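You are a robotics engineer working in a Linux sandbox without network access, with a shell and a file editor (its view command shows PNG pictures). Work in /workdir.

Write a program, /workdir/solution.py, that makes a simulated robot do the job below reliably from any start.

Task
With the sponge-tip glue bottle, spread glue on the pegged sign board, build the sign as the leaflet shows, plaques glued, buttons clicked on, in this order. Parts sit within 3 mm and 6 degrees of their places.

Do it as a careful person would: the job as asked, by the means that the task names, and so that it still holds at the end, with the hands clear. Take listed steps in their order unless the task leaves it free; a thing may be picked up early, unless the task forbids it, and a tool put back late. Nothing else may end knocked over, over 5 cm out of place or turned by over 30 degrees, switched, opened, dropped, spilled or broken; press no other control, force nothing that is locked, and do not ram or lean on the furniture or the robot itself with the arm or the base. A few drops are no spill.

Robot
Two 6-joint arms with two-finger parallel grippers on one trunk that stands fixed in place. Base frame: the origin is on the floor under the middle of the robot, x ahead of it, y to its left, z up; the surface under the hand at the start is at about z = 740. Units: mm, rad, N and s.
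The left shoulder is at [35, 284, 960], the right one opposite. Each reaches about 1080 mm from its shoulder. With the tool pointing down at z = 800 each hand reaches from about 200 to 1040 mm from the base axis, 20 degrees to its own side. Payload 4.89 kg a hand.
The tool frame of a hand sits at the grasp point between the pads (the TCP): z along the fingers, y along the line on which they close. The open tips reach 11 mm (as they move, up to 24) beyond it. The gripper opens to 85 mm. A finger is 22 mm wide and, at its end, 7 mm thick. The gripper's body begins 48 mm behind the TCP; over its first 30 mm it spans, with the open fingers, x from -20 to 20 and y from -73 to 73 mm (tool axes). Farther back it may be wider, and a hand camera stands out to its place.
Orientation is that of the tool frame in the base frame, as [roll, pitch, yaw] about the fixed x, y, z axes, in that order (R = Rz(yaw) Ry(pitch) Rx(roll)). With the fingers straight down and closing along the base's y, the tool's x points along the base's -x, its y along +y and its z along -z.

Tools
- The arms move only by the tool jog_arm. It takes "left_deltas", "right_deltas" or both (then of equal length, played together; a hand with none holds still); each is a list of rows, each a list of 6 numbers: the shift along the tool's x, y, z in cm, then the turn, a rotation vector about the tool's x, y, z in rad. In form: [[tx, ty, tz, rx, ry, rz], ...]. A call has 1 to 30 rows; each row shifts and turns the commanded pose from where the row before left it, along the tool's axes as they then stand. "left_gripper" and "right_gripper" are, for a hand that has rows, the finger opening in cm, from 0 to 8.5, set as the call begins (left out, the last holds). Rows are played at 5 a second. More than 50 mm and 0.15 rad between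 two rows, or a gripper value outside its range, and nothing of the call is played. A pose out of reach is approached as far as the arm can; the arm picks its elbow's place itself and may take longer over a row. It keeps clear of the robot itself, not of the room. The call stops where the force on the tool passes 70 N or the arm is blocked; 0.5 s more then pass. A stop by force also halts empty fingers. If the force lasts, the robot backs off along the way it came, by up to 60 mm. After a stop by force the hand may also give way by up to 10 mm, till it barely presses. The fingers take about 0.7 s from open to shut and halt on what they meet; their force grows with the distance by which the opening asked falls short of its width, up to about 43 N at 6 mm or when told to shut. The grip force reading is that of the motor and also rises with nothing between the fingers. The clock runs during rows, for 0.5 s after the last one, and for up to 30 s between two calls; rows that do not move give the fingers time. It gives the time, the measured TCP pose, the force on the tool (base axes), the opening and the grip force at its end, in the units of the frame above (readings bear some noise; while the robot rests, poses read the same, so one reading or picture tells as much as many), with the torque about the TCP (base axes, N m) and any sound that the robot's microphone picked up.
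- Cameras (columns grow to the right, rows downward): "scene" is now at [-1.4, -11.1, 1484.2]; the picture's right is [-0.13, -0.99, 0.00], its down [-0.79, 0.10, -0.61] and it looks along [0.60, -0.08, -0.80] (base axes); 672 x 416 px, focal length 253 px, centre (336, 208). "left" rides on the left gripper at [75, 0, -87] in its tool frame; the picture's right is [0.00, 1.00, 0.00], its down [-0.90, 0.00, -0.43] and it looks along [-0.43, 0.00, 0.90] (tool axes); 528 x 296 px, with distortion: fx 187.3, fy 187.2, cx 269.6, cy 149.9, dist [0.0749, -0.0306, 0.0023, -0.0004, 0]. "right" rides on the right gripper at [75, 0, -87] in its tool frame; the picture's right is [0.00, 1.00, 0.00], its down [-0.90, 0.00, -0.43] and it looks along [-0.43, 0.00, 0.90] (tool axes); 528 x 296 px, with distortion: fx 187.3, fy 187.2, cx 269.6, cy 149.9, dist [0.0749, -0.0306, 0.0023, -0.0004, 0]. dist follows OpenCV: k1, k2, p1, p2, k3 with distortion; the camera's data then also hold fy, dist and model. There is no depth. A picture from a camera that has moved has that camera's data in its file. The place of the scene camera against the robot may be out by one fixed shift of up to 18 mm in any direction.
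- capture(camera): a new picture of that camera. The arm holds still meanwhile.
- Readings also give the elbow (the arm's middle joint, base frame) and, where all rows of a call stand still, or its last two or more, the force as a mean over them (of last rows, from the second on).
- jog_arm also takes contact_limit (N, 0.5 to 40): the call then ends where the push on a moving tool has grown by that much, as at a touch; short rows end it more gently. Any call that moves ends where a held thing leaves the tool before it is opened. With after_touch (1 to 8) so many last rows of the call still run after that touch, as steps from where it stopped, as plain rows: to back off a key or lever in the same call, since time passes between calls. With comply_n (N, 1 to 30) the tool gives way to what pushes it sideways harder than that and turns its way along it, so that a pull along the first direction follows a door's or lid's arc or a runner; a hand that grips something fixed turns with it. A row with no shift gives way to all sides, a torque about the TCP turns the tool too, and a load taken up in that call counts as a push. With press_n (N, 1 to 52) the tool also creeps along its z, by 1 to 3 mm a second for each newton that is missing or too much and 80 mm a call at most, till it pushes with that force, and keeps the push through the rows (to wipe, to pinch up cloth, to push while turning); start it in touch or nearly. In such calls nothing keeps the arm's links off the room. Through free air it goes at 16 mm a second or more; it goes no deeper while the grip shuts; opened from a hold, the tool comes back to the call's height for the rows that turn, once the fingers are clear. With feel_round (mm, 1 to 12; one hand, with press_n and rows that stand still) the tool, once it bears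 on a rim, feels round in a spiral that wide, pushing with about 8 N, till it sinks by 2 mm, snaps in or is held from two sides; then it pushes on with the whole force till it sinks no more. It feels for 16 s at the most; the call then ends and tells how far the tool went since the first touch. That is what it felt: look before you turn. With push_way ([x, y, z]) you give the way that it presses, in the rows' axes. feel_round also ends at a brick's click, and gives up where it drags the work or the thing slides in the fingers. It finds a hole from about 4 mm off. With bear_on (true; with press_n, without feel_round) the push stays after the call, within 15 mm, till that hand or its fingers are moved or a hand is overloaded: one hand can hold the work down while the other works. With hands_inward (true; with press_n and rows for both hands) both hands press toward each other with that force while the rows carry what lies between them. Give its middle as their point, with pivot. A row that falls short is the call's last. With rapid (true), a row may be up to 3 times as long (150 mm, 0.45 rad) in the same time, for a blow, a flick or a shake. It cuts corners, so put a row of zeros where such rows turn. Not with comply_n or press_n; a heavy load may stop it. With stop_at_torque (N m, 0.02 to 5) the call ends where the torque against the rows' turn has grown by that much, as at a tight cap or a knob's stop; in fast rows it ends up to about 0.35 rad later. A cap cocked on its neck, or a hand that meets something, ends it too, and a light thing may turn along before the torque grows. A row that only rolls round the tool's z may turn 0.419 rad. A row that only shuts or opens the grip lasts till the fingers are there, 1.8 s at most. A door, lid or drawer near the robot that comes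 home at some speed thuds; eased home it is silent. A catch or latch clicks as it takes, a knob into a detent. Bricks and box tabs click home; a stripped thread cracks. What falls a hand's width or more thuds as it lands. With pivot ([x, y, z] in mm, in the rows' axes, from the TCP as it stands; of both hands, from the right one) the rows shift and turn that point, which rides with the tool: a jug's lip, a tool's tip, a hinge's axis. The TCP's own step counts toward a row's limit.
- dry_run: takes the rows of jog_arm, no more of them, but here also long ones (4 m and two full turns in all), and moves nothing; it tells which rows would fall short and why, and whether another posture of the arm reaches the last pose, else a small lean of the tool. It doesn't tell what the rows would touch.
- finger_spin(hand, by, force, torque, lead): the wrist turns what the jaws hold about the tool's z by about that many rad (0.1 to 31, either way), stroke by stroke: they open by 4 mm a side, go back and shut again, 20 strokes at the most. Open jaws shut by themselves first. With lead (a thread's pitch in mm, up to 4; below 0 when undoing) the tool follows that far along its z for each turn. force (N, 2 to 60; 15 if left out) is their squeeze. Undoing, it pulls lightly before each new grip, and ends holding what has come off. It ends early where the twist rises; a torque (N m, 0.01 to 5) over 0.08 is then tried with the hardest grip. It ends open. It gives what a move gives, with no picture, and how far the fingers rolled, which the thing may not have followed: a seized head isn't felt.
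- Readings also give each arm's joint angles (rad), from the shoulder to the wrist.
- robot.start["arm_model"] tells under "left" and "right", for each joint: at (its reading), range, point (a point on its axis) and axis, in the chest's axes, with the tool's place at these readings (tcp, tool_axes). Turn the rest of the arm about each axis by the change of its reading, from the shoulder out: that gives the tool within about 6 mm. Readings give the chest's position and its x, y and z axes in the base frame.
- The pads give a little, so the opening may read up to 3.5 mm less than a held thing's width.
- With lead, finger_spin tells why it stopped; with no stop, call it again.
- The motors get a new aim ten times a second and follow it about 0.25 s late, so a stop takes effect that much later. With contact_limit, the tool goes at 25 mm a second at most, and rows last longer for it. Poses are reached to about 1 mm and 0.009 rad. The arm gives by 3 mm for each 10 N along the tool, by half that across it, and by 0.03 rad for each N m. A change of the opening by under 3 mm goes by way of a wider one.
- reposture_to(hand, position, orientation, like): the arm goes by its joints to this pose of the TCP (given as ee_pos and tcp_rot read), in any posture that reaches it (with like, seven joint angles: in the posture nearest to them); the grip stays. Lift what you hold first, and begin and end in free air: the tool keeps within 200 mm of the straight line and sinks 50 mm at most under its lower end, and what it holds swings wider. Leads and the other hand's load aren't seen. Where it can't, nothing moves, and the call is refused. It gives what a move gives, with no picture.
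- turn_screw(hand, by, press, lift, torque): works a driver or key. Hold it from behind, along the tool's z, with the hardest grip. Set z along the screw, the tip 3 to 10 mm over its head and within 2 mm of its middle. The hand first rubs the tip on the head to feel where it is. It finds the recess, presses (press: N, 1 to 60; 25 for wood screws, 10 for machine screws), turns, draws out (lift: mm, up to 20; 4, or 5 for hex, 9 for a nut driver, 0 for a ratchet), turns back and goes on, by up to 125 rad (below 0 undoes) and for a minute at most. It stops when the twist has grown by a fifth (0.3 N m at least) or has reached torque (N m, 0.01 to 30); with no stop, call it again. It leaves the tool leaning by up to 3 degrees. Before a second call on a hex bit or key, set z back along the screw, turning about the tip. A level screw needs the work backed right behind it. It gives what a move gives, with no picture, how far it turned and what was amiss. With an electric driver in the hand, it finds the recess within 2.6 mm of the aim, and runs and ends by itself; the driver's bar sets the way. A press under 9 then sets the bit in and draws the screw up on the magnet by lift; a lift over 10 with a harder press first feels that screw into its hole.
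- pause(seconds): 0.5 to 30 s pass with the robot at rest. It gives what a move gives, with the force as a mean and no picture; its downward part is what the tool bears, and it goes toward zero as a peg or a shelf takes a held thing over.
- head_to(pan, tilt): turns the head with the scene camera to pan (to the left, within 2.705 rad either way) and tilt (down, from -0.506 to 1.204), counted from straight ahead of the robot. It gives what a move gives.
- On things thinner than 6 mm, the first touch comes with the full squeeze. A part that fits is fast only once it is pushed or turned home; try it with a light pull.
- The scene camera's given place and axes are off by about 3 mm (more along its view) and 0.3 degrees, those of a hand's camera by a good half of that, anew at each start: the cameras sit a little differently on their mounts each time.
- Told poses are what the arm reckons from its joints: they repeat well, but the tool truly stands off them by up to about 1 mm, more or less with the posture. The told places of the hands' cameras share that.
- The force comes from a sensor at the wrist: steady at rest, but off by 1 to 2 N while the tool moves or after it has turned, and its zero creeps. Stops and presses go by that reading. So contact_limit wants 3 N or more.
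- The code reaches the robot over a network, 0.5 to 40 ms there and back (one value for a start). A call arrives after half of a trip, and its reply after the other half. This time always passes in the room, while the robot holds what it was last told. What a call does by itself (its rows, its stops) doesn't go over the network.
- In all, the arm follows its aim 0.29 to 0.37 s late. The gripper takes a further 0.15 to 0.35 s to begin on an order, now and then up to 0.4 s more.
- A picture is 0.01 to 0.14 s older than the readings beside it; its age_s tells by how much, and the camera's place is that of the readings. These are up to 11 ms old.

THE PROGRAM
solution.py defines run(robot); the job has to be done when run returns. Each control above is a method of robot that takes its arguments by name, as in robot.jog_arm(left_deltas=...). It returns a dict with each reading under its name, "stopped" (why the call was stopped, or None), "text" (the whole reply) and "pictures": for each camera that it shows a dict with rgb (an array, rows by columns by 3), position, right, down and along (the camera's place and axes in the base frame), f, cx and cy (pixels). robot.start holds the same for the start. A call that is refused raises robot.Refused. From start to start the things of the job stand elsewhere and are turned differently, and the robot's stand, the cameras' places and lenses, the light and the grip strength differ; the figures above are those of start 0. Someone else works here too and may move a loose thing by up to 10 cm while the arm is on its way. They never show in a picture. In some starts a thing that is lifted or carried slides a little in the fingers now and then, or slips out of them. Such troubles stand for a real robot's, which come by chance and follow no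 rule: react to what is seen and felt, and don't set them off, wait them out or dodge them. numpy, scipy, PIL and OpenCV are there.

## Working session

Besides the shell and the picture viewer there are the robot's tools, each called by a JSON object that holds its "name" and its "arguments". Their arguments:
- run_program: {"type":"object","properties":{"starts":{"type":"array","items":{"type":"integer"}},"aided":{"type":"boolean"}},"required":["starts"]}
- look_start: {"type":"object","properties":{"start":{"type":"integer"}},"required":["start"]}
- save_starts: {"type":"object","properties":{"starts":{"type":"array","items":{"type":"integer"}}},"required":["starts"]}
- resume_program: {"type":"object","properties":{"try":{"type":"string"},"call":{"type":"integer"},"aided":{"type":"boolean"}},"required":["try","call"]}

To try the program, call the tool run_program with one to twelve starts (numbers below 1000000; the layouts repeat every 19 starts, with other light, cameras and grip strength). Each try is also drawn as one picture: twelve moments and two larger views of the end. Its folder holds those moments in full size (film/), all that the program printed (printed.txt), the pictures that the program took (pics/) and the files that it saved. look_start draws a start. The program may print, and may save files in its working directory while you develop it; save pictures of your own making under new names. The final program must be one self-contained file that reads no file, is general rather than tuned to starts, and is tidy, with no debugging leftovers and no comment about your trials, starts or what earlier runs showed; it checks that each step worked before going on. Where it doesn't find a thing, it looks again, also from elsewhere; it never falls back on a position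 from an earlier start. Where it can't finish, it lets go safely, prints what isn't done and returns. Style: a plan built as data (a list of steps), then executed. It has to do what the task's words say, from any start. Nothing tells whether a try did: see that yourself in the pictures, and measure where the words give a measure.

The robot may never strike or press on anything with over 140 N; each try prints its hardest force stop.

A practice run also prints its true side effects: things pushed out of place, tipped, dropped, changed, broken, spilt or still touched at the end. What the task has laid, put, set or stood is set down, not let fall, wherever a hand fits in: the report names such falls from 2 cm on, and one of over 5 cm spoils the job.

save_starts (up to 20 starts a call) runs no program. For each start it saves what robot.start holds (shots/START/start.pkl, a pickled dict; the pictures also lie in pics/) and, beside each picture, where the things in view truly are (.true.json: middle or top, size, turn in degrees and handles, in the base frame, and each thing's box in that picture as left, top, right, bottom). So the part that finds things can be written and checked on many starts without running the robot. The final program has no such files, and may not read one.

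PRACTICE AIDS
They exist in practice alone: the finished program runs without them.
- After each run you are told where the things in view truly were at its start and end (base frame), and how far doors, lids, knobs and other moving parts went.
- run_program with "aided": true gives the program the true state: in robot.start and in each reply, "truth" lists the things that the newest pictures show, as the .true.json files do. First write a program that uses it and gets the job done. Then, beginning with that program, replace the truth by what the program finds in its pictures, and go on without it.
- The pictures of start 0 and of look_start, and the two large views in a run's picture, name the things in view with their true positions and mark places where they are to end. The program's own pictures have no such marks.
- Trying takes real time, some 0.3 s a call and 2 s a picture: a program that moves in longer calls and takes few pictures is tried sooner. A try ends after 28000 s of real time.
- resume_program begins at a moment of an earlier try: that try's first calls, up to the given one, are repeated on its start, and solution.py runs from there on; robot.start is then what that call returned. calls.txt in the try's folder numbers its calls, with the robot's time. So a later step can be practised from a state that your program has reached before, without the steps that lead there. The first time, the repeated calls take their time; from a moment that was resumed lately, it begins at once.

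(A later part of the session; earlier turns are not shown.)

```bash
cd /workdir && cat src/00_head.py src/20_gripper.py src/60_arm.py src/70_table.py; ./build.sh dev/hooks.py dev/hooks2.py
```

```text
"""Glues and builds the HO HO HO sign.

Every thing is found by fitting its known shape to the pictures of the hand cameras. The job is a
list of steps (make_plan) that Job executes one by one, checking each by sight and touch.
Lengths are in mm, angles in rad; a pose is a 4 x 4 matrix.
"""
import itertools
from dataclasses import dataclass, replace

import cv2
import numpy as np
from numpy.linalg import inv, norm
from scipy.spatial import cKDTree
from scipy.spatial.transform import Rotation

PI = np.pi
UP = np.array([0.0, 0.0, 1.0])
TABLE_Z = 740.0
MAT_THICKNESS = 6.0
HALF_TABLE = 600.0      # from the board to the table's ends


# ---------------------------------------------------------------------------------------------
# Poses
# ---------------------------------------------------------------------------------------------

def shift(x=0.0, y=0.0, z=0.0):
    pose = np.eye(4)
    pose[:3, 3] = x, y, z
    return pose


def turn(x=0.0, y=0.0, z=0.0):
    pose = np.eye(4)
    pose[:3, :3] = cv2.Rodrigues(np.array([x, y, z], float))[0]
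    return pose


def motion(six):
    """The pose for a shift and a rotation vector."""
    return shift(*six[:3]) @ turn(*six[3:6])


def rotvec(pose):
    return Rotation.from_matrix(pose[:3, :3]).as_rotvec()


def apply(pose, points):
    return np.asarray(points, float) @ pose[:3, :3].T + pose[:3, 3]


def place_of(pose):
    return pose[:3, 3].copy()


def moved_to(pose, place):
    return shift(*(np.asarray(place) - pose[:3, 3])) @ pose


def at_height(pose, z):
    return shift(z=z - pose[2, 3]) @ pose


def nudged(pose, six):
    """The pose shifted along, and turned on the spot about, the outer frame's axes."""
    return moved_to(turn(*six[3:6]) @ pose, pose[:3, 3] + six[:3])


def offset(start, end):
    """The nudge that leads from one pose to another."""
    return np.r_[end[:3, 3] - start[:3, 3], rotvec(end @ inv(start))]


def yaw_of(pose):
    return np.arctan2(pose[1, 0], pose[0, 0])


def tilt_of(pose):
    return np.arccos(np.clip(pose[2, 2], -1, 1))


def is_right_side_up(pose):
    return tilt_of(pose) < 0.75


def levelled(pose):
    """A round thing's pose, spun so that its y axis is level if it has tipped over."""
    if np.sin(tilt_of(pose)) < 0.3:
        return pose
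    return shift(*place_of(pose)) @ turn(z=np.arctan2(pose[1, 2], pose[0, 2])) @ turn(y=tilt_of(pose))


def gap(a, b):
    """Level distance between two poses."""
    return norm(a[:2, 3] - b[:2, 3])


def unit(vectors):
    vectors = np.asarray(vectors, float)
    return vectors / (norm(vectors, axis=-1, keepdims=True) + 1e-9)


def wrap(angle, period=2 * PI):
    return (angle + period / 2) % period - period / 2


# ---------------------------------------------------------------------------------------------
# The gripper's shape, in the tool frame
# ---------------------------------------------------------------------------------------------

WIDE_OPEN = 85.0
FINGERS_DOWN = turn(y=PI)
CAMERA_IN_TOOL = np.array([75.0, 0.0, -87.0])
CORNERS = np.array(list(itertools.product((-1, 1), repeat=3)))


def tip_reach(opening):
    """How far the fingertips stand beyond the TCP; they swing on links 57.5 mm long."""
    return np.sqrt(57.5 ** 2 - (opening / 2 - 5.7) ** 2) - 33.2


def gripper_boxes(opening):
    """Pose and half sizes of boxes round the gripper: the pads first, wrist and camera last."""
    y, tip = opening / 2, tip_reach(opening)
    bars = [((y + 3.75, tip - 38), (y + 3.75, tip), 11, 3.75),
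            ((y + 10.5, tip - 38), (y + 10.5, tip - 6.5), 9, 3.75),
            ((y + 7.5, tip - 52), (y + 7.5, tip - 38), 14, 7),
            ((y + 7.5, tip - 43), (y + 33, tip - 55), 14, 6),
            ((13, -77), (y + 6, tip - 46), 19.5, 7),
            ((y / 5 + 55, -88), (y + 28, tip - 48), 14, 7.5)]
    boxes = []
    for start, end, half_width, half_thickness in bars:
        middle, (dy, dz) = np.add(start, end) / 2, np.subtract(end, start)
        for side in (1, -1):
            boxes.append((shift(0, side * middle[0], middle[1]) @ turn(-np.arctan2(side * dy, dz)),
                          (half_width, half_thickness, np.hypot(dy, dz) / 2)))
    return boxes + [(shift(z=-70), (20, 20, 22)), (shift(z=-90), (30, 40, 20)),
                    (shift(-5, 0, -140), (50, 45, 60)), (shift(68, 0, -103), (28, 26, 22))]


def clearance(tool, opening, points):
    """The least distance between the gripper and any of the points that its tips go past."""
    local = apply(inv(tool), points)
    local = local[(norm(local - (0, 0, -70), axis=1) < 170) & (local[:, 2] < tip_reach(opening) + 0.3)]
    least = 60.0
    for pose, half in gripper_boxes(opening) if len(local) else ():
        beyond = np.abs((local - pose[:3, 3]) @ pose[:3, :3]) - half
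        least = min(least, (norm(np.maximum(beyond, 0), axis=1) + np.minimum(beyond.max(1), 0)).min())
    return least


def gripper_cloud(opening):
    return np.vstack([apply(pose, list(itertools.product(
        *(np.linspace(-size, size, int(size / 8) + 2) for size in half))))
        for pose, half in gripper_boxes(opening)])


# ---------------------------------------------------------------------------------------------
# The arms
# ---------------------------------------------------------------------------------------------

class Setback(Exception):
    """A step didn't go as meant; it may be tried again after a new look round."""


STILL = [0.0] * 6


def wiggle(tool, pivot, radius, swing=0.0, sink=0.0):
    """Tool poses that take a point twice round a circle while swinging to and fro about it."""
    angles = np.arange(16) * PI / 8
    return [shift(radius * np.cos(2 * angle), radius * np.sin(2 * angle), -sink * angle / (2 * PI))
            @ shift(*pivot) @ turn(z=swing * np.sin(angle)) @ shift(*-pivot) @ tool
            for angle in angles] + [shift(z=-sink) @ tool]


class Arm:
    HAND_LENGTH, WRIST_LINK, SIDE_OFFSET, JOINT_RADIUS = 242.0, 100.0, 134.0, 56.0

    def __init__(self, robot, hand):
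        self.robot, self.hand = robot, hand
        self.side = 1 if hand == "left" else -1
        self.base = np.add(robot.start["chest position"], robot.start["arm_model"][hand]["point"][0])
        self.parking = shift(*(self.base + (420, -55 * self.side, 330))) @ FINGERS_DOWN
        self.wall = abs(self.base[1]) + 130     # the y beyond which a wall may stand
        self.mount = np.eye(4)      # how the camera truly sits, against its told place
        self.held = None            # a Thing, posed in the tool frame
        self.taken_from = None      # the pose in which that lay
        self.clicked = False
        self.read(robot.start)

    def read(self, reply):
        self.pose = shift(*reply[f"{self.hand}_ee_pos"])
        self.pose[:3, :3] = Rotation.from_euler("xyz", reply[f"{self.hand}_tcp_rot"]).as_matrix()
        self.opening, self.time = reply[f"{self.hand}_width"], reply["t"]
        self.clicked = self.clicked or any(word in str(reply.get("heard")) for word in ("snap", "click"))
        return reply

    def look(self):
        picture = self.robot.capture(camera=self.hand)["pictures"][self.hand]
        return View(picture, self.mount, self.pose, self.opening)

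    def links(self, pose):
        """The middles of the three wrist joints, from the hand back, and the elbow's axis."""
        wrist = place_of(pose) - self.HAND_LENGTH * pose[:3, 2]
        x, y = (wrist - self.base)[:2]
        aside = self.side * self.SIDE_OFFSET
        heading = np.arctan2(y, x) + np.arcsin(aside / max(np.hypot(x, y), 135))
        axis = np.array([-np.sin(heading), np.cos(heading), 0])
        bend = wrist - self.WRIST_LINK * unit(np.cross(pose[:3, 2], axis))
        return np.array([wrist, bend, bend + aside * axis]), axis

    def roll(self, pose):
        """The angle of the last joint."""
        axis = self.links(pose)[1]
        return np.arctan2(axis @ pose[:3, 0], axis @ pose[:3, 1])

    def ease(self, pose):
        """How far, in about mm, a pose is within reach and keeps off trunk, other arm and wall."""
        wrist, _, forearm = self.links(pose)[0]
        stretch = norm(forearm - self.base)
        across = np.clip((-self.side * wrist[1] - 120) / 2, 0, 35)
        return min(800 - stretch, stretch - 170, norm((wrist - self.base)[:2]) - 285,
                   300 * (2.95 - abs(self.roll(pose))), apply(pose, CAMERA_IN_TOOL)[0] - 140,
                   pose[0, 3] - 73 * abs(pose[0, 1]) - 60 * pose[0, 2] - 160,
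                   wrist[0] - 220 - across, self.wall - self.JOINT_RADIUS - forearm[1])

    def line(self, start, end, step=45.0, turn_step=0.14):
        """Poses after start up to end. The wrist rolls the way that its range allows."""
        roll = self.roll(end) - self.roll(start)
        change = offset(start, end @ turn(z=-roll))
        angle = norm(change[3:] + roll * start[:3, 2])
        count = int(max(norm(change[:3]) / step, 1.05 * angle / turn_step)) + 1
        return [nudged(start, share * change) @ turn(z=share * roll)
                for share in np.arange(1, count + 1) / count]

    def play(self, rows, opening=None, **options):
        """Plays rows; any stop but an awaited touch is a setback."""
        if opening is not None:
            options[f"{self.hand}_gripper"] = float(np.clip(opening, 0, WIDE_OPEN)) / 10
        for first in range(0, len(rows), 30):
            options[f"{self.hand}_deltas"] = rows[first:first + 30]
            reply = self.read(self.robot.jog_arm(**options))
            stop = reply["stopped"] or ""
            if "as was asked" in stop or ("held" in stop and not self.held):
                break
            if stop or "out of reach" in reply["text"]:
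                raise Setback(stop or "a pose is out of reach")
        return reply

    def follow(self, poses, **options):
        steps = [inv(a) @ b for a, b in zip([self.pose] + poses, poses)]
        return self.play([[*map(float, place_of(step) / 10), *map(float, rotvec(step))]
                          for step in steps], **options)

    def go(self, goal, step=45.0, **options):
        return self.follow(self.line(self.pose, goal, step), **options)

    def rise(self, by):
        """After a press the arm's aim lies below the tool, so a first move may fall short."""
        goal = shift(z=by) @ self.pose
        for _ in range(3):
            if goal[2, 3] > self.pose[2, 3] + 6:
                self.follow(self.line(self.pose, goal, 20) + [goal])

    def touch_down(self, by, force, step=2.5):
        """Sinks by up to that much; tells whether the tool met something."""
        return bool(self.go(shift(z=-by) @ self.pose, step, contact_limit=force)["stopped"])

    def press(self, force, poses, **options):
        """Goes through the poses while pushing straight down."""
        way = [float(value) for value in -self.pose[2, :3]]
        return self.follow(poses, press_n=force, push_way=way, **options)

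    def grip(self, opening):
        self.play([STILL], opening)

    def settle(self, goal, points, tolerance=0.25):
        """Brings the tool to a pose so that the points (tool frame) are within the tolerance.

        The joints stick in small moves, so it comes in from a way off and then corrects.
        """
        run_up = nudged(goal, (1.5, 1.5, 4, 0, 0, 0.02))
        for attempt in range(9):
            approach = self.line(self.pose, run_up) + [run_up] + self.line(run_up, goal, 1.5)
            self.follow([goal, goal] if attempt % 5 else approach)
            misses = norm((apply(self.pose, points) - apply(goal, points))[:, :2], axis=1)
            if misses.max() < tolerance + 0.04 * attempt:
                break


# ---------------------------------------------------------------------------------------------
# What is on the table, and moving about above it
# ---------------------------------------------------------------------------------------------

GROUNDS = TABLE_Z + 4, TABLE_Z + 20, TABLE_Z + 34      # table or mat, board, top of the sign
# Where the cameras go for a survey, from the board's middle and toward the arm's own side.
OVER_BOARD = {1: [(130, 0), (-20, 40)], -1: [(50, 40), (-110, 0)]}
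BESIDE_BOARD = [(-120, 180), (-120, 320), (-40, 320), (40, 430), (70, 280), (150, 260), (200, 350)]


def camera_over(x, y, z, yaw=0.0):
    """The tool pose that has the hand camera at a place, looking nearly straight down."""
    return shift(x, y, z) @ turn(z=yaw) @ turn(y=0.35) @ FINGERS_DOWN @ shift(*-CAMERA_IN_TOOL)


class Workplace:
    """Knows where things are, and moves one arm at a time clear of them."""

    def __init__(self, robot):
        self.robot = robot
        self.left, self.right = self.arms = Arm(robot, "left"), Arm(robot, "right")
        self.board = None               # the board's pose
        self.sign = BOARD.shape         # the board with what is on it
        self.mounted = []               # Things, posed on the board
        self.loose, self.leaflet = [], None
        self.middle = None              # of the area that the kit lies in
        self.mats = np.zeros((0, 3))
        self.surveys = 0

    def other(self, arm):
        return self.left if arm is self.right else self.right

    def on_board(self):
        return [Thing(part.kind, self.board @ part.pose) for part in self.mounted]

    def things(self, without=None):
        return [thing for thing in [Thing(BOARD, self.board)] + self.on_board() + self.loose
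                if thing is not without]

    def obstacles(self, without=None):
        if self.leaflet is None:
            return np.zeros((0, 3))
        return np.vstack([thing.cloud() for thing in [self.leaflet] + self.things(without)])

    def is_over_board(self, thing):
        return (np.abs(apply(inv(self.board), thing.cloud()))[:, :2] < BOARD.half[:2] - 2).all(1).any()

    def tall_things(self, without=None):
        return [(thing.kind.shape, thing.pose) for thing in self.loose
                if thing.kind in (BOTTLE, CUP) and thing is not without]

    # Moving

    def safe_heights(self, arm, poses, opening, margin, floor=15):
        """For each pose, the least height of the tool at which it clears everything."""
        heights = cv2.dilate(relief(self.obstacles(), TABLE_Z + floor),
                             cv2.getStructuringElement(cv2.MORPH_ELLIPSE, (9, 9)))
        body = np.vstack([gripper_cloud(opening), gripper_cloud(arm.opening)]
                         + ([arm.held.cloud()] if arm.held else []))
        clouds = [np.vstack([apply(pose, body), *(arm.links(pose)[0][:, None] + CORNERS * (32, 32, 50))])
                  for pose in poses]
        return np.array([pose[2, 3] + (heights[cells(cloud)] - cloud[:, 2]).max() + margin
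                         for pose, cloud in zip(poses, clouds)])

    def raised(self, arm, pose, opening=WIDE_OPEN):
        return at_height(pose, max(pose[2, 3], *self.safe_heights(arm, [pose], opening, 13)))

    def route(self, arm, goal, opening):
        """A way up, across and down to the goal. A load goes low, round tall things if it can."""
        step, turn_step = (45, 0.25) if arm.held else (66, 0.33)
        margin = 12 + (min(arm.held.kind.half.max() / 5, 12) if arm.held else 0)
        line = [arm.pose] + arm.line(arm.pose, goal, step / 3, turn_step / 3)
        aside = np.cross(unit(place_of(goal) - place_of(arm.pose)), UP)
        shares = np.linspace(0, 1, len(line))
        slope = 0.7 * np.maximum(np.abs(shares - shares[:, None]) * len(line) * step / 3 - step, 0)
        floor = 15 if arm.held or gap(arm.pose, goal) < 30 else 100
        routes = []
        for detour in (0, 60, -60, 130, -130, 200, -200):
            poses = [shift(*(detour * np.sin(PI * share) * aside)) @ pose
                     for share, pose in zip(shares, line)]
            if detour and (abs(detour) > gap(arm.pose, goal) or not self.covers(poses[len(line) // 2])):
                continue
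            heights = (self.safe_heights(arm, poses, opening, margin, floor) - slope).max(1)
            poses = [at_height(pose, max(pose[2, 3], z)) for pose, z in zip(poses, heights)]
            if min(map(arm.ease, poses)) >= min(arm.ease(arm.pose), 0) - 8:
                routes.append(((heights.max() if arm.held else 0) + 0.1 * abs(detour), poses))
        if not routes:
            raise Setback("no way there for the arm")
        poses = min(routes, key=lambda route: route[0])[1]
        across = poses[:1]
        for pose in poses[1:]:
            change = offset(across[-1], pose)
            if max(norm(change[:3]) / step, norm(change[3:]) / turn_step) > 0.75 or pose is poses[-1]:
                across.append(pose)
        up = arm.line(arm.pose, poses[0]) + poses[:1] if poses[0][2, 3] > arm.pose[2, 3] + 2 else []
        down = poses[-1:] + arm.line(poses[-1], goal) if poses[-1][2, 3] > goal[2, 3] + 2 else []
        return up + across[1:] + down + [goal]

    def covers(self, pose):
        """Whether a pose is over the area that the kit lies in."""
        return self.middle is None or (np.abs(pose[:2, 3] - self.middle) < (175, 520)).all()

    def travel(self, arm, goal, opening=None):
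        """Takes a tool to a pose, once the other arm is out of the way."""
        if goal is not arm.parking:
            self.park(self.other(arm))
        poses = self.route(arm, goal, arm.opening if opening is None else opening)
        arm.follow(poses, opening=opening, rapid=True)

    def park(self, arm):
        if norm(place_of(arm.pose) - place_of(arm.parking)) > 25:
            self.travel(arm, arm.parking)

    def look_from(self, arm, poses):
        """Takes a view at each pose, or at the nearest one that the arm reaches with ease."""
        views = []
        for pose in (self.raised(arm, pose) for pose in poses):
            inward = unit(((520, 180 * arm.side, 0) - place_of(pose)) * (1, 1, 0))
            nearby = (self.raised(arm, shift(*(by * inward)) @ pose) for by in range(0, 151, 25))
            pose = next((pose for pose in nearby if arm.ease(pose) > 10), None)
            if pose is not None:
                self.travel(arm, pose, WIDE_OPEN)
                views.append(arm.look())
        return views

    # Looking

    def seek(self, kind, places, low, high):
        """Looks from above all that may stand on the table, until the thing is found."""
        views = []
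        for x, y, yaw in places:
            arm = self.left if y > 70 else self.right
            views += self.look_from(arm, [camera_over(x, y, TABLE_Z + 400, -arm.side * yaw)])
            found = discover(Chart(views, low, high), kind, 1, [], [TABLE_Z]) if len(views) > 1 else []
            if found and found[0].score > 0.47:
                return found[0]
        raise Setback(f"the {kind.name} isn't in sight")

    def find_board_and_leaflet(self):
        """The sign's top is the end of the board that points away from the robot."""
        places = [(450, -80, 0), (650, 0, 0), (800, 100, 1.5), (500, 150, 1.5), (500, -200, 1.5)]
        pose = self.seek(BOARD, places, (200, -350), (950, 350)).pose
        x, y = self.middle = pose[:2, 3]
        self.left.wall = y + HALF_TABLE
        self.board = (shift(x, y, TABLE_Z + BOARD_HEIGHT)
                      @ turn(z=wrap(yaw_of(pose) + PI / 2, PI) - PI / 2))
        places = [(x + 220, y - 170, 1.4), (x + 220, 60, 1.4), (x + 150, y, 0), (x + 200, 150, 1.4)]
        self.leaflet = self.seek(LEAFLET, places, (x + 150, y - 400), (x + 420, y + 400))

    def calibrate(self, arm):
        """Calibrates a hand's camera on the board's pegs, and returns the views."""
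        views = self.look_from(arm, [
            self.board @ shift(y=y, z=125) @ turn(z=yaw) @ turn(y=pitch) @ FINGERS_DOWN
            for y, yaw, pitch in ((90, 0, 0.4), (-110, 0, -0.2), (-20, PI / 2, 0.2),
                                  (-110, PI, 0.4), (90, PI, -0.2))])
        rough = identify(views, BOARD, self.board, lean=0.002)
        arm.mount, pose = calibrate(views, BOARD.shape, rough.pose)
        if len(views) < 4 or identify(views, BOARD, pose, lean=0.002).score < 0.5:
            raise Setback("the board isn't where it was seen")
        self.board = shift(*place_of(pose)) @ turn(z=yaw_of(pose))
        return views

    def side_views(self, arm, offsets):
        """Views of one side of the kit's area; each survey takes them from other places."""
        dx, dy, yaw = ((0, 0, 0), (45, 70, 0.5), (-35, -60, -0.5))[self.surveys % 3]
        return self.look_from(arm, [
            camera_over(*(self.middle + (x + dx, arm.side * (y + dy))), TABLE_Z + 260, -arm.side * yaw)
            for x, y in offsets])

    def look_round(self, calibrating=False):
        """Surveys the table, and again from elsewhere while something is unaccounted for."""
        for attempt in range(2):
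            self.survey(calibrating and not attempt)
            if len(self.loose + self.mounted) == sum(kind.count for kind in LOOSE_KINDS):
                break

    def survey(self, calibrating):
        views = []
        for arm in sorted(self.arms, key=lambda arm: arm.pose[2, 3]):
            views += self.calibrate(arm) if calibrating else self.side_views(arm, OVER_BOARD[arm.side])
            views += self.side_views(arm, BESIDE_BOARD)
        self.surveys += 1
        self.take_stock(Chart(views, self.middle - (260, 600), self.middle + (340, 600)), calibrating)

    def take_stock(self, chart, board_known):
        """Finds all the things anew."""
        if not board_known:
            self.find_sign(chart)
        self.find_mats(chart)
        earlier, self.loose = self.loose, []
        for kind in LOOSE_KINDS:
            wanted = kind.count - sum(part.kind is kind for part in self.mounted)
            guesses = [thing.pose for thing in earlier if thing.kind is kind]
            if wanted:
                self.loose += discover(chart, kind, wanted, self.things(), GROUNDS, guesses)

    def find_mats(self, chart):
        self.mats = np.zeros((0, 3))
        for kind, side in zip(MATS, (1, -1)):
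            seeds = chart.seeds(kind, TABLE_Z + MAT_THICKNESS, 12)
            for pose in [pose for pose in seeds if side * (pose[1, 3] - self.middle[1]) > 0][:1]:
                pose = fit(chart.views, kind.shape, pose, (8, 8, 0.01, 1e-4, 1e-4, 0.05), (6, 4, 2), "mat").pose
                self.mats = np.vstack([self.mats, apply(pose, kind.cloud)])

    def fit_sign(self, views, pose, reaches=(4, 3, 2, 1.5, 1.2)):
        found = fit(views, self.sign, pose, (3, 3, 0.3, 0.001, 0.001, 0.02), reaches[:-2],
                    behind=self.tall_things())
        return fit(views, self.sign, pose, (3, 3, 0.3, 0.001, 0.001, 0.02), reaches[-2:],
                   behind=self.tall_things(), start=found.pose)

    def find_sign(self, chart):
        """Finds the board again, by its pegs or by the parts on it."""
        def best_of(poses):
            return max((self.fit_sign(showing(chart.views, BOARD, pose), pose) for pose in poses),
                       key=lambda found: found.belief)
        guesses = [self.board, *chart.seeds(BOARD, TABLE_Z, 3)]
        for kind in {part.kind for part in self.mounted} - {SNOWFLAKE, BUTTON}:
            guesses += [seed @ inv(part.pose) for seed in chart.seeds(kind, TABLE_Z + 16, kind.count)
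                        for part in self.mounted if part.kind is kind for seed in (seed, seed @ turn(z=PI))]
        guesses += [pose @ turn(z=PI) for pose in guesses[1:4]]
        found = best_of(at_height(pose, self.board[2, 3]) for pose in guesses
                        if abs(wrap(yaw_of(pose) - yaw_of(self.board))) < PI / 2)
        if found.score < 0.35:
            raise Setback("the board isn't in sight")
        self.move_board(found.pose)

    def move_board(self, pose):
        self.board = shift(*pose[:2, 3], self.board[2, 3]) @ turn(z=yaw_of(pose))
```

{"name": "run_program", "arguments": {"starts": [38,42,43,45,46,47,50,51,55,56,39,40], "aided": true}}

```text
start 38: the program ran to its end; ended at 766 s after 436 calls; force stops 0; side effects: sign flake0 is still touched; picture: runs/021_start38/film.png
truly, at the start (base frame, mm): sponge-tip glue bottle middle [547.0, -106.0, 770.0], turned 0.0 degrees; pegged sign board middle [591.0, -40.0, 761.0], turned -90.0 degrees; gingham plaque middle [703.0, 331.0, 750.0], turned -97.0 degrees; drilled red h letter middle [421.0, 333.0, 749.0], turned 46.0 degrees; drilled red o letter middle [682.0, 207.0, 752.0], turned -1.0 degrees; gingham plaque middle [594.0, 313.0, 750.0], turned -92.0 degrees; drilled green h letter middle [574.0, 197.0, 752.0], turned 59.0 degrees; drilled green o letter middle [733.0, 132.0, 752.0], turned 88.0 degrees; gingham plaque middle [500.0, 312.0, 750.0], turned -88.0 degrees; drilled red h letter middle [415.0, 234.0, 746.0], turned -103.0 degrees; drilled red o letter middle [464.0, 109.0, 752.0], turned -34.0 degrees; long frame rail middle [596.0, -355.0, 756.0], turned -90.0 degrees; short frame rail middle [514.0, -305.0, 756.0], turned 0.0 degrees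; gold snowflake middle [406.0, -282.0, 745.0], turned -86.0 degrees; long frame rail middle [596.0, -405.0, 756.0], turned -90.0 degrees; short frame rail middle [633.0, -493.0, 750.0], turned -137.0 degrees
truly, at the end (base frame, mm): sponge-tip glue bottle middle [575.0, -195.0, 795.0], turned 177.0 degrees; pegged sign board middle [591.0, -40.0, 761.0], turned -90.0 degrees; gingham plaque middle [497.0, -40.0, 758.0], turned 90.0 degrees; drilled red h letter middle [421.0, 333.0, 749.0], turned 46.0 degrees; drilled red o letter middle [682.0, 207.0, 752.0], turned -1.0 degrees; gingham plaque middle [591.0, -40.0, 758.0], turned -90.0 degrees; drilled green h letter middle [574.0, 197.0, 752.0], turned 59.0 degrees; drilled green o letter middle [733.0, 132.0, 752.0], turned 88.0 degrees; gingham plaque middle [684.0, -39.0, 758.0], turned 90.0 degrees; drilled red h letter middle [415.0, 234.0, 746.0], turned -103.0 degrees; drilled red o letter middle [464.0, 109.0, 752.0], turned -34.0 degrees; long frame rail middle [596.0, -355.0, 756.0], turned -90.0 degrees; short frame rail middle [514.0, -305.0, 756.0], turned 0.0 degrees; gold snowflake middle [638.0, -40.0, 759.0], turned -91.0 degrees; long frame rail middle [596.0, -405.0, 756.0], turned -90.0 degrees; short frame rail middle [633.0, -493.0, 750.0], turned -137.0 degrees
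too many setbacks the snowflake isn't on its pegs
setbacks 5

start 42: the program ran to its end; ended at 1225 s after 678 calls; force stops 0; side effects: none; picture: runs/021_start42/film.png
truly, at the start (base frame, mm): sponge-tip glue bottle middle [253.0, -174.0, 789.0], turned -99.0 degrees; pegged sign board middle [422.0, 15.0, 761.0], turned -93.0 degrees; gingham plaque middle [545.0, 447.0, 747.0], turned -172.0 degrees; drilled red h letter middle [463.0, 334.0, 752.0], turned -161.0 degrees; drilled red o letter middle [497.0, 151.0, 752.0], turned 74.0 degrees; gingham plaque middle [360.0, 430.0, 749.0], turned -12.0 degrees; drilled green h letter middle [367.0, 253.0, 752.0], turned 119.0 degrees; drilled green o letter middle [404.0, 159.0, 752.0], turned 155.0 degrees; gingham plaque middle [321.0, 329.0, 750.0], turned -1.0 degrees; drilled red h letter middle [607.0, 354.0, 749.0], turned 96.0 degrees; drilled red o letter middle [276.0, 150.0, 749.0], turned -89.0 degrees; long frame rail middle [446.0, -305.0, 756.0], turned -90.0 degrees; short frame rail middle [417.0, -226.0, 756.0], turned 171.0 degrees; gold snowflake middle [541.0, -142.0, 751.0], turned -43.0 degrees; long frame rail middle [486.0, -377.0, 756.0], turned -106.0 degrees; short frame rail middle [677.0, -258.0, 750.0], turned 172.0 degrees
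truly, at the end (base frame, mm): sponge-tip glue bottle middle [252.0, -174.0, 789.0], turned -99.0 degrees; pegged sign board middle [423.0, 15.0, 761.0], turned -92.0 degrees; gingham plaque middle [328.0, 19.0, 758.0], turned 88.0 degrees; drilled red h letter middle [518.0, 39.0, 768.0], turned 88.0 degrees; drilled red o letter middle [515.0, -16.0, 768.0], turned 88.0 degrees; gingham plaque middle [423.0, 14.0, 758.0], turned -92.0 degrees; drilled green h letter middle [424.0, 42.0, 768.0], turned 88.0 degrees; drilled green o letter middle [421.0, -12.0, 768.0], turned 88.0 degrees; gingham plaque middle [517.0, 12.0, 758.0], turned 88.0 degrees; drilled red h letter middle [330.0, 46.0, 768.0], turned -92.0 degrees; drilled red o letter middle [328.0, -8.0, 768.0], turned -92.0 degrees; long frame rail middle [420.0, -57.0, 764.0], turned -92.0 degrees; short frame rail middle [569.0, 9.0, 764.0], turned -92.0 degrees; gold snowflake middle [470.0, 13.0, 759.0], turned -32.0 degrees; long frame rail middle [426.0, 87.0, 764.0], turned -92.0 degrees; short frame rail middle [276.0, 21.0, 764.0], turned -92.0 degrees
The sign is built.
setbacks 1

start 43: the program ran to its end; ended at 1113 s after 703 calls; force stops 0; side effects: none; picture: runs/021_start43/film.png
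truly, at the start (base frame, mm): sponge-tip glue bottle middle [479.0, -189.0, 795.0], turned 123.0 degrees; pegged sign board middle [541.0, -40.0, 761.0], turned -90.0 degrees; gingham plaque middle [557.0, 115.0, 750.0], turned -8.0 degrees; drilled red h letter middle [431.0, 75.0, 751.0], turned 90.0 degrees; drilled red o letter middle [602.0, 220.0, 752.0], turned -180.0 degrees; gingham plaque middle [603.0, 382.0, 749.0], turned -143.0 degrees; drilled green h letter middle [465.0, 206.0, 752.0], turned 115.0 degrees; drilled green o letter middle [796.0, 237.0, 746.0], turned 141.0 degrees; gingham plaque middle [426.0, 328.0, 750.0], turned 148.0 degrees; drilled red h letter middle [748.0, 336.0, 746.0], turned -65.0 degrees; drilled red o letter middle [664.0, 115.0, 752.0], turned 39.0 degrees; long frame rail middle [546.0, -355.0, 756.0], turned -90.0 degrees; short frame rail middle [486.0, -514.0, 750.0], turned 93.0 degrees; gold snowflake middle [398.0, -161.0, 751.0], turned 65.0 degrees; long frame rail middle [546.0, -405.0, 756.0], turned -90.0 degrees; short frame rail middle [688.0, -310.0, 756.0], turned -10.0 degrees
truly, at the end (base frame, mm): sponge-tip glue bottle middle [479.0, -189.0, 795.0], turned 123.0 degrees; pegged sign board middle [540.0, -40.0, 761.0], turned -90.0 degrees; gingham plaque middle [541.0, -40.0, 758.0], turned -90.0 degrees; drilled red h letter middle [634.0, -13.0, 768.0], turned 90.0 degrees; drilled red o letter middle [634.0, -67.0, 768.0], turned 90.0 degrees; gingham plaque middle [447.0, -39.0, 758.0], turned 90.0 degrees; drilled green h letter middle [540.0, -13.0, 768.0], turned 90.0 degrees; drilled green o letter middle [540.0, -67.0, 768.0], turned 90.0 degrees; gingham plaque middle [634.0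, -41.0, 758.0], turned 90.0 degrees; drilled red h letter middle [447.0, -12.0, 768.0], turned -90.0 degrees; drilled red o letter middle [446.0, -66.0, 769.0], turned 90.0 degrees; long frame rail middle [540.0, -112.0, 764.0], turned -90.0 degrees; short frame rail middle [687.0, -41.0, 764.0], turned -90.0 degrees; gold snowflake middle [587.0, -40.0, 759.0], turned 29.0 degrees; long frame rail middle [541.0, 32.0, 764.0], turned -90.0 degrees; short frame rail middle [393.0, -39.0, 764.0], turned 90.0 degrees
The sign is built.
setbacks 0

start 45: the program ran to its end; ended at 1058 s after 587 calls; force stops 0; side effects: none; picture: runs/021_start45/film.png
truly, at the start (base frame, mm): sponge-tip glue bottle middle [639.0, -487.0, 789.0], turned 56.0 degrees; pegged sign board middle [541.0, -40.0, 761.0], turned -90.0 degrees; gingham plaque middle [635.0, 303.0, 750.0], turned -88.0 degrees; drilled red h letter middle [673.0, 120.0, 752.0], turned 2.0 degrees; drilled red o letter middle [774.0, 276.0, 746.0], turned 145.0 degrees; gingham plaque middle [541.0, 303.0, 750.0], turned -93.0 degrees; drilled green h letter middle [541.0, 190.0, 752.0], turned -89.0 degrees; drilled green o letter middle [449.0, 228.0, 752.0], turned -129.0 degrees; gingham plaque middle [439.0, 344.0, 750.0], turned -61.0 degrees; drilled red h letter middle [659.0, 190.0, 752.0], turned -35.0 degrees; drilled red o letter middle [378.0, 96.0, 749.0], turned -153.0 degrees; long frame rail middle [546.0, -355.0, 756.0], turned -90.0 degrees; short frame rail middle [367.0, -199.0, 750.0], turned -86.0 degrees; gold snowflake middle [480.0, -161.0, 751.0], turned -165.0 degrees; long frame rail middle [546.0, -405.0, 756.0], turned -90.0 degrees; short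 frame rail middle [629.0, -189.0, 756.0], turned -166.0 degrees
truly, at the end (base frame, mm): sponge-tip glue bottle middle [638.0, -487.0, 789.0], turned 54.0 degrees; pegged sign board middle [541.0, -41.0, 761.0], turned -90.0 degrees; gingham plaque middle [634.0, -41.0, 758.0], turned 90.0 degrees; drilled red h letter middle [447.0, -14.0, 768.0], turned -90.0 degrees; drilled red o letter middle [447.0, -68.0, 768.0], turned 90.0 degrees; gingham plaque middle [447.0, -41.0, 758.0], turned 90.0 degrees; drilled green h letter middle [541.0, -14.0, 768.0], turned -90.0 degrees; drilled green o letter middle [541.0, -68.0, 768.0], turned 90.0 degrees; gingham plaque middle [540.0, -41.0, 758.0], turned -90.0 degrees; drilled red h letter middle [634.0, -14.0, 768.0], turned -90.0 degrees; drilled red o letter middle [634.0, -68.0, 768.0], turned 90.0 degrees; long frame rail middle [541.0, -112.0, 764.0], turned -90.0 degrees; short frame rail middle [688.0, -40.0, 764.0], turned -90.0 degrees; gold snowflake middle [588.0, -40.0, 759.0], turned 90.0 degrees; long frame rail middle [541.0, 32.0, 764.0], turned -90.0 degrees; short frame rail middle [394.0, -41.0, 764.0], turned -90.0 degrees
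The sign is built.
setbacks 0

start 46: the program ran to its end; ended at 1185 s after 686 calls; force stops 0; side effects: none; picture: runs/021_start46/film.png
truly, at the start (base frame, mm): sponge-tip glue bottle middle [659.0, -254.0, 795.0], turned 101.0 degrees; pegged sign board middle [469.0, -32.0, 761.0], turned -87.0 degrees; gingham plaque middle [510.0, 397.0, 748.0], turned 19.0 degrees; drilled red h letter middle [319.0, 155.0, 749.0], turned 54.0 degrees; drilled red o letter middle [441.0, 178.0, 752.0], turned 24.0 degrees; gingham plaque middle [675.0, 323.0, 744.0], turned -92.0 degrees; drilled green h letter middle [469.0, 102.0, 752.0], turned 131.0 degrees; drilled green o letter middle [467.0, 272.0, 752.0], turned -90.0 degrees; gingham plaque middle [365.0, 361.0, 750.0], turned -45.0 degrees; drilled red h letter middle [587.0, 273.0, 752.0], turned -70.0 degrees; drilled red o letter middle [658.0, 195.0, 749.0], turned -161.0 degrees; long frame rail middle [496.0, -355.0, 756.0], turned -90.0 degrees; short frame rail middle [470.0, -274.0, 756.0], turned 39.0 degrees; gold snowflake middle [386.0, -157.0, 750.0], turned 49.0 degrees; long frame rail middle [496.0, -405.0, 756.0], turned -90.0 degrees; short frame rail middle [416.0, -494.0, 750.0], turned 169.0 degrees
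truly, at the end (base frame, mm): sponge-tip glue bottle middle [633.0, -253.0, 795.0], turned 101.0 degrees; pegged sign board middle [469.0, -32.0, 761.0], turned -87.0 degrees; gingham plaque middle [469.0, -32.0, 758.0], turned -87.0 degrees; drilled red h letter middle [561.0, 0.0, 768.0], turned -87.0 degrees; drilled red o letter middle [564.0, -54.0, 768.0], turned -87.0 degrees; gingham plaque middle [375.0, -38.0, 759.0], turned 93.0 degrees; drilled green h letter middle [467.0, -5.0, 768.0], turned 94.0 degrees; drilled green o letter middle [470.0, -59.0, 768.0], turned -87.0 degrees; gingham plaque middle [563.0, -26.0, 758.0], turned -87.0 degrees; drilled red h letter middle [374.0, -11.0, 769.0], turned -87.0 degrees; drilled red o letter middle [377.0, -64.0, 769.0], turned 93.0 degrees; long frame rail middle [465.0, 40.0, 764.0], turned -87.0 degrees; short frame rail middle [322.0, -40.0, 764.0], turned 93.0 degrees; gold snowflake middle [422.0, -35.0, 759.0], turned -27.0 degrees; long frame rail middle [473.0, -104.0, 764.0], turned -87.0 degrees; short frame rail middle [615.0, -24.0, 764.0], turned -87.0 degrees
The sign is built.
setbacks 0

start 47: the simulator could not run this start; take another

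start 50: the program ran to its end; ended at 1258 s after 761 calls; force stops 0; side effects: none; picture: runs/021_start50/film.png
truly, at the start (base frame, mm): sponge-tip glue bottle middle [675.0, -208.0, 789.0], turned -64.0 degrees; pegged sign board middle [496.0, -50.0, 761.0], turned -88.0 degrees; gingham plaque middle [673.0, 310.0, 747.0], turned 116.0 degrees; drilled red h letter middle [311.0, 334.0, 746.0], turned 2.0 degrees; drilled red o letter middle [564.0, 349.0, 752.0], turned 172.0 degrees; gingham plaque middle [491.0, 303.0, 750.0], turned -93.0 degrees; drilled green h letter middle [481.0, 176.0, 752.0], turned 1.0 degrees; drilled green o letter middle [342.0, 175.0, 751.0], turned 94.0 degrees; gingham plaque middle [403.0, 387.0, 749.0], turned -86.0 degrees; drilled red h letter middle [579.0, 81.0, 752.0], turned -9.0 degrees; drilled red o letter middle [491.0, 115.0, 752.0], turned -84.0 degrees; long frame rail middle [496.0, -355.0, 756.0], turned -90.0 degrees; short frame rail middle [481.0, -512.0, 750.0], turned -143.0 degrees; gold snowflake middle [502.0, -231.0, 751.0], turned 102.0 degrees; long frame rail middle [496.0, -405.0, 756.0], turned -90.0 degrees; short frame rail middle [649.0, -296.0, 756.0], turned 157.0 degrees
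truly, at the end (base frame, mm): sponge-tip glue bottle middle [476.0, -195.0, 795.0], turned -95.0 degrees; pegged sign board middle [494.0, -51.0, 761.0], turned -88.0 degrees; gingham plaque middle [495.0, -51.0, 759.0], turned 92.0 degrees; drilled red h letter middle [400.0, -27.0, 768.0], turned 92.0 degrees; drilled red o letter middle [402.0, -81.0, 768.0], turned 92.0 degrees; gingham plaque middle [589.0, -48.0, 758.0], turned 93.0 degrees; drilled green h letter middle [494.0, -24.0, 769.0], turned -88.0 degrees; drilled green o letter middle [495.0, -78.0, 769.0], turned 92.0 degrees; gingham plaque middle [401.0, -54.0, 758.0], turned 92.0 degrees; drilled red h letter middle [588.0, -21.0, 768.0], turned -88.0 degrees; drilled red o letter middle [590.0, -75.0, 768.0], turned -88.0 degrees; long frame rail middle [497.0, -123.0, 764.0], turned -88.0 degrees; short frame rail middle [641.0, -45.0, 764.0], turned -88.0 degrees; gold snowflake middle [448.0, -52.0, 759.0], turned 152.0 degrees; long frame rail middle [492.0, 21.0, 764.0], turned -88.0 degrees; short frame rail middle [348.0, -56.0, 764.0], turned -88.0 degrees
The sign is built.
setbacks 2

start 51: the program ran to its end; ended at 1093 s after 673 calls; force stops 0; side effects: none; picture: runs/021_start51/film.png
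truly, at the start (base frame, mm): sponge-tip glue bottle middle [459.0, -208.0, 795.0], turned 104.0 degrees; pegged sign board middle [425.0, 8.0, 761.0], turned -87.0 degrees; gingham plaque middle [548.0, 406.0, 750.0], turned -102.0 degrees; drilled red h letter middle [281.0, 207.0, 750.0], turned 160.0 degrees; drilled red o letter middle [567.0, 296.0, 752.0], turned -84.0 degrees; gingham plaque middle [452.0, 380.0, 750.0], turned -101.0 degrees; drilled green h letter middle [264.0, 385.0, 746.0], turned -165.0 degrees; drilled green o letter middle [376.0, 233.0, 752.0], turned -4.0 degrees; gingham plaque middle [353.0, 345.0, 750.0], turned -90.0 degrees; drilled red h letter middle [606.0, 183.0, 750.0], turned -102.0 degrees; drilled red o letter middle [500.0, 161.0, 752.0], turned 21.0 degrees; long frame rail middle [446.0, -305.0, 756.0], turned -90.0 degrees; short frame rail middle [318.0, -235.0, 756.0], turned -176.0 degrees; gold snowflake middle [525.0, -370.0, 751.0], turned -126.0 degrees; long frame rail middle [471.0, -488.0, 750.0], turned 87.0 degrees; short frame rail middle [591.0, -263.0, 756.0], turned 169.0 degrees
truly, at the end (base frame, mm): sponge-tip glue bottle middle [461.0, -210.0, 795.0], turned 104.0 degrees; pegged sign board middle [426.0, 7.0, 761.0], turned -87.0 degrees; gingham plaque middle [426.0, 7.0, 759.0], turned 93.0 degrees; drilled red h letter middle [331.0, 29.0, 768.0], turned 93.0 degrees; drilled red o letter middle [333.0, -25.0, 768.0], turned -87.0 degrees; gingham plaque middle [520.0, 13.0, 758.0], turned 93.0 degrees; drilled green h letter middle [425.0, 34.0, 769.0], turned -87.0 degrees; drilled green o letter middle [427.0, -20.0, 769.0], turned -87.0 degrees; gingham plaque middle [332.0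, 2.0, 758.0], turned -87.0 degrees; drilled red h letter middle [518.0, 40.0, 768.0], turned 93.0 degrees; drilled red o letter middle [521.0, -15.0, 768.0], turned -86.0 degrees; long frame rail middle [422.0, 79.0, 764.0], turned -87.0 degrees; short frame rail middle [573.0, 15.0, 764.0], turned 94.0 degrees; gold snowflake middle [473.0, 10.0, 759.0], turned -87.0 degrees; long frame rail middle [430.0, -64.0, 764.0], turned 93.0 degrees; short frame rail middle [279.0, 0.0, 764.0], turned -87.0 degrees
The sign is built.
setbacks 0

start 55: the program ran to its end; ended at 1330 s after 726 calls; force stops 0; side effects: none; picture: runs/021_start55/film.png
truly, at the start (base frame, mm): sponge-tip glue bottle middle [288.0, -182.0, 795.0], turned 140.0 degrees; pegged sign board middle [385.0, -45.0, 761.0], turned -90.0 degrees; gingham plaque middle [526.0, 361.0, 750.0], turned -58.0 degrees; drilled red h letter middle [322.0, 374.0, 751.0], turned 179.0 degrees; drilled red o letter middle [512.0, 197.0, 752.0], turned -172.0 degrees; gingham plaque middle [345.0, 287.0, 750.0], turned 1.0 degrees; drilled green h letter middle [313.0, 111.0, 752.0], turned 118.0 degrees; drilled green o letter middle [260.0, 199.0, 752.0], turned -103.0 degrees; gingham plaque middle [232.0, 351.0, 748.0], turned 75.0 degrees; drilled red h letter middle [491.0, 83.0, 752.0], turned -99.0 degrees; drilled red o letter middle [407.0, 90.0, 752.0], turned 124.0 degrees; long frame rail middle [396.0, -355.0, 756.0], turned -90.0 degrees; short frame rail middle [314.0, -305.0, 756.0], turned 0.0 degrees; gold snowflake middle [531.0, -154.0, 749.0], turned 5.0 degrees; long frame rail middle [421.0, -406.0, 756.0], turned 97.0 degrees; short frame rail middle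 [539.0, -323.0, 756.0], turned 1.0 degrees
truly, at the end (base frame, mm): pegged sign board middle [385.0, -45.0, 761.0], turned -90.0 degrees; gingham plaque middle [385.0, -45.0, 759.0], turned -90.0 degrees; drilled red h letter middle [322.0, 374.0, 751.0], turned 179.0 degrees; drilled red o letter middle [512.0, 197.0, 752.0], turned -172.0 degrees; gingham plaque middle [479.0, -45.0, 758.0], turned 90.0 degrees; drilled green h letter middle [313.0, 111.0, 752.0], turned 118.0 degrees; drilled green o letter middle [260.0, 199.0, 752.0], turned -103.0 degrees; gingham plaque middle [232.0, 351.0, 748.0], turned 75.0 degrees; drilled red h letter middle [491.0, 83.0, 752.0], turned -99.0 degrees; drilled red o letter middle [407.0, 90.0, 752.0], turned 124.0 degrees; gold snowflake middle [531.0, -154.0, 749.0], turned 5.0 degrees; gold snowflake middle [319.0, -486.0, 745.0], turned -31.0 degrees; gold corner button middle [203.0, -57.0, 747.0], turned 75.0 degrees; letter board middle [391.0, 225.0, 743.0], turned -90.0 degrees
too many setbacks the plaque can't be picked up
setbacks 5

start 56: the program ran to its end; ended at 1436 s after 812 calls; force stops 0; side effects: none; picture: runs/021_start56/film.png
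truly, at the start (base frame, mm): sponge-tip glue bottle middle [340.0, -235.0, 795.0], turned -144.0 degrees; pegged sign board middle [491.0, -40.0, 761.0], turned -90.0 degrees; gingham plaque middle [596.0, 364.0, 750.0], turned 127.0 degrees; drilled red h letter middle [313.0, 239.0, 746.0], turned -4.0 degrees; drilled red o letter middle [608.0, 196.0, 752.0], turned 60.0 degrees; gingham plaque middle [491.0, 303.0, 750.0], turned -93.0 degrees; drilled green h letter middle [706.0, 266.0, 746.0], turned 128.0 degrees; drilled green o letter middle [495.0, 183.0, 752.0], turned -112.0 degrees; gingham plaque middle [397.0, 303.0, 750.0], turned -89.0 degrees; drilled red h letter middle [617.0, 106.0, 752.0], turned 169.0 degrees; drilled red o letter middle [477.0, 84.0, 752.0], turned 7.0 degrees; long frame rail middle [496.0, -355.0, 756.0], turned -90.0 degrees; short frame rail middle [493.0, -278.0, 756.0], turned 9.0 degrees; gold snowflake middle [325.0, -310.0, 749.0], turned -128.0 degrees; long frame rail middle [595.0, -507.0, 750.0], turned 83.0 degrees; short frame rail middle [642.0, -296.0, 756.0], turned -13.0 degrees
truly, at the end (base frame, mm): sponge-tip glue bottle middle [354.0, -236.0, 795.0], turned -139.0 degrees; pegged sign board middle [491.0, -38.0, 761.0], turned -90.0 degrees; gingham plaque middle [397.0, -38.0, 758.0], turned 90.0 degrees; drilled red h letter middle [397.0, -11.0, 768.0], turned 90.0 degrees; drilled red o letter middle [585.0, -66.0, 768.0], turned -90.0 degrees; gingham plaque middle [491.0, -39.0, 759.0], turned 90.0 degrees; drilled green h letter middle [491.0, -12.0, 769.0], turned 90.0 degrees; drilled green o letter middle [491.0, -66.0, 769.0], turned 90.0 degrees; gingham plaque middle [585.0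, -39.0, 758.0], turned -90.0 degrees; drilled red h letter middle [585.0, -12.0, 768.0], turned 89.0 degrees; drilled red o letter middle [397.0, -65.0, 768.0], turned -90.0 degrees; long frame rail middle [492.0, 34.0, 764.0], turned -90.0 degrees; short frame rail middle [638.0, -39.0, 764.0], turned 90.0 degrees; gold snowflake middle [444.0, -39.0, 759.0], turned 30.0 degrees; long frame rail middle [491.0, -111.0, 764.0], turned 90.0 degrees; short frame rail middle [343.0, -37.0, 764.0], turned 90.0 degrees
The sign is built.
setbacks 1

start 39: the program ran to its end; ended at 1346 s after 700 calls; force stops 0; side effects: none; picture: runs/021_start39/film.png
truly, at the start (base frame, mm): sponge-tip glue bottle middle [613.0, -201.0, 795.0], turned 12.0 degrees; pegged sign board middle [606.0, -33.0, 761.0], turned -88.0 degrees; gingham plaque middle [749.0, 269.0, 749.0], turned 13.0 degrees; drilled red h letter middle [504.0, 130.0, 752.0], turned 34.0 degrees; drilled red o letter middle [678.0, 190.0, 752.0], turned -100.0 degrees; gingham plaque middle [609.0, 392.0, 749.0], turned -80.0 degrees; drilled green h letter middle [761.0, 116.0, 746.0], turned 38.0 degrees; drilled green o letter middle [591.0, 266.0, 752.0], turned 151.0 degrees; gingham plaque middle [488.0, 247.0, 750.0], turned 113.0 degrees; drilled red h letter middle [670.0, 115.0, 752.0], turned -90.0 degrees; drilled red o letter middle [591.0, 121.0, 752.0], turned -63.0 degrees; long frame rail middle [596.0, -355.0, 756.0], turned -90.0 degrees; short frame rail middle [629.0, -502.0, 750.0], turned -63.0 degrees; gold snowflake middle [573.0, -294.0, 751.0], turned 173.0 degrees; long frame rail middle [596.0, -405.0, 756.0], turned -90.0 degrees; short frame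 rail middle [494.0, -148.0, 750.0], turned -177.0 degrees
truly, at the end (base frame, mm): sponge-tip glue bottle middle [627.0, -201.0, 795.0], turned 12.0 degrees; pegged sign board middle [605.0, -32.0, 761.0], turned -87.0 degrees; gingham plaque middle [606.0, -31.0, 758.0], turned -88.0 degrees; drilled red h letter middle [698.0, -1.0, 768.0], turned -88.0 degrees; drilled red o letter middle [513.0, -62.0, 769.0], turned 92.0 degrees; gingham plaque middle [511.0, -35.0, 759.0], turned 93.0 degrees; drilled green h letter middle [604.0, -5.0, 768.0], turned -88.0 degrees; drilled green o letter middle [607.0, -59.0, 769.0], turned 92.0 degrees; gingham plaque middle [700.0, -27.0, 758.0], turned 92.0 degrees; drilled red h letter middle [510.0, -9.0, 769.0], turned -87.0 degrees; drilled red o letter middle [701.0, -55.0, 768.0], turned -88.0 degrees; long frame rail middle [609.0, -104.0, 764.0], turned -88.0 degrees; short frame rail middle [752.0, -25.0, 764.0], turned 92.0 degrees; gold snowflake middle [653.0, -30.0, 759.0], turned 153.0 degrees; long frame rail middle [602.0, 40.0, 764.0], turned -88.0 degrees; short frame rail middle [458.0, -38.0, 764.0], turned -88.0 degrees
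The sign is built.
setbacks 1

start 40: the program ran to its end; ended at 1006 s after 617 calls; force stops 0; side effects: none; picture: runs/021_start40/film.png
truly, at the start (base frame, mm): sponge-tip glue bottle middle [317.0, -243.0, 789.0], turned -127.0 degrees; pegged sign board middle [478.0, -30.0, 761.0], turned -89.0 degrees; gingham plaque middle [577.0, 302.0, 750.0], turned -89.0 degrees; drilled red h letter middle [342.0, 111.0, 752.0], turned 54.0 degrees; drilled red o letter middle [443.0, 200.0, 752.0], turned 170.0 degrees; gingham plaque middle [485.0, 345.0, 750.0], turned -90.0 degrees; drilled green h letter middle [348.0, 197.0, 752.0], turned 53.0 degrees; drilled green o letter middle [719.0, 230.0, 746.0], turned -131.0 degrees; gingham plaque middle [351.0, 355.0, 750.0], turned 140.0 degrees; drilled red h letter middle [598.0, 192.0, 752.0], turned 70.0 degrees; drilled red o letter middle [455.0, 120.0, 752.0], turned -172.0 degrees; long frame rail middle [658.0, -392.0, 756.0], turned -89.0 degrees; short frame rail middle [437.0, -309.0, 756.0], turned 1.0 degrees; gold snowflake middle [451.0, -176.0, 751.0], turned -115.0 degrees; long frame rail middle [491.0, -483.0, 753.0], turned -67.0 degrees; short frame rail middle [601.0, -307.0, 756.0], turned 1.0 degrees
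truly, at the end (base frame, mm): sponge-tip glue bottle middle [317.0, -242.0, 789.0], turned -127.0 degrees; pegged sign board middle [478.0, -30.0, 761.0], turned -89.0 degrees; gingham plaque middle [479.0, -30.0, 758.0], turned 91.0 degrees; drilled red h letter middle [572.0, -2.0, 768.0], turned -89.0 degrees; drilled red o letter middle [573.0, -55.0, 768.0], turned 91.0 degrees; gingham plaque middle [573.0, -29.0, 758.0], turned 91.0 degrees; drilled green h letter middle [478.0, -3.0, 768.0], turned -89.0 degrees; drilled green o letter middle [479.0, -57.0, 768.0], turned 91.0 degrees; gingham plaque middle [384.0, -31.0, 758.0], turned 91.0 degrees; drilled red h letter middle [384.0, -4.0, 768.0], turned -89.0 degrees; drilled red o letter middle [385.0, -58.0, 768.0], turned 91.0 degrees; long frame rail middle [480.0, -102.0, 764.0], turned -89.0 degrees; short frame rail middle [625.0, -28.0, 764.0], turned 91.0 degrees; gold snowflake middle [526.0, -29.0, 759.0], turned -89.0 degrees; long frame rail middle [478.0, 42.0, 764.0], turned -89.0 degrees; short frame rail middle [332.0, -32.0, 764.0], turned 91.0 degrees
The sign is built.
setbacks 0
```

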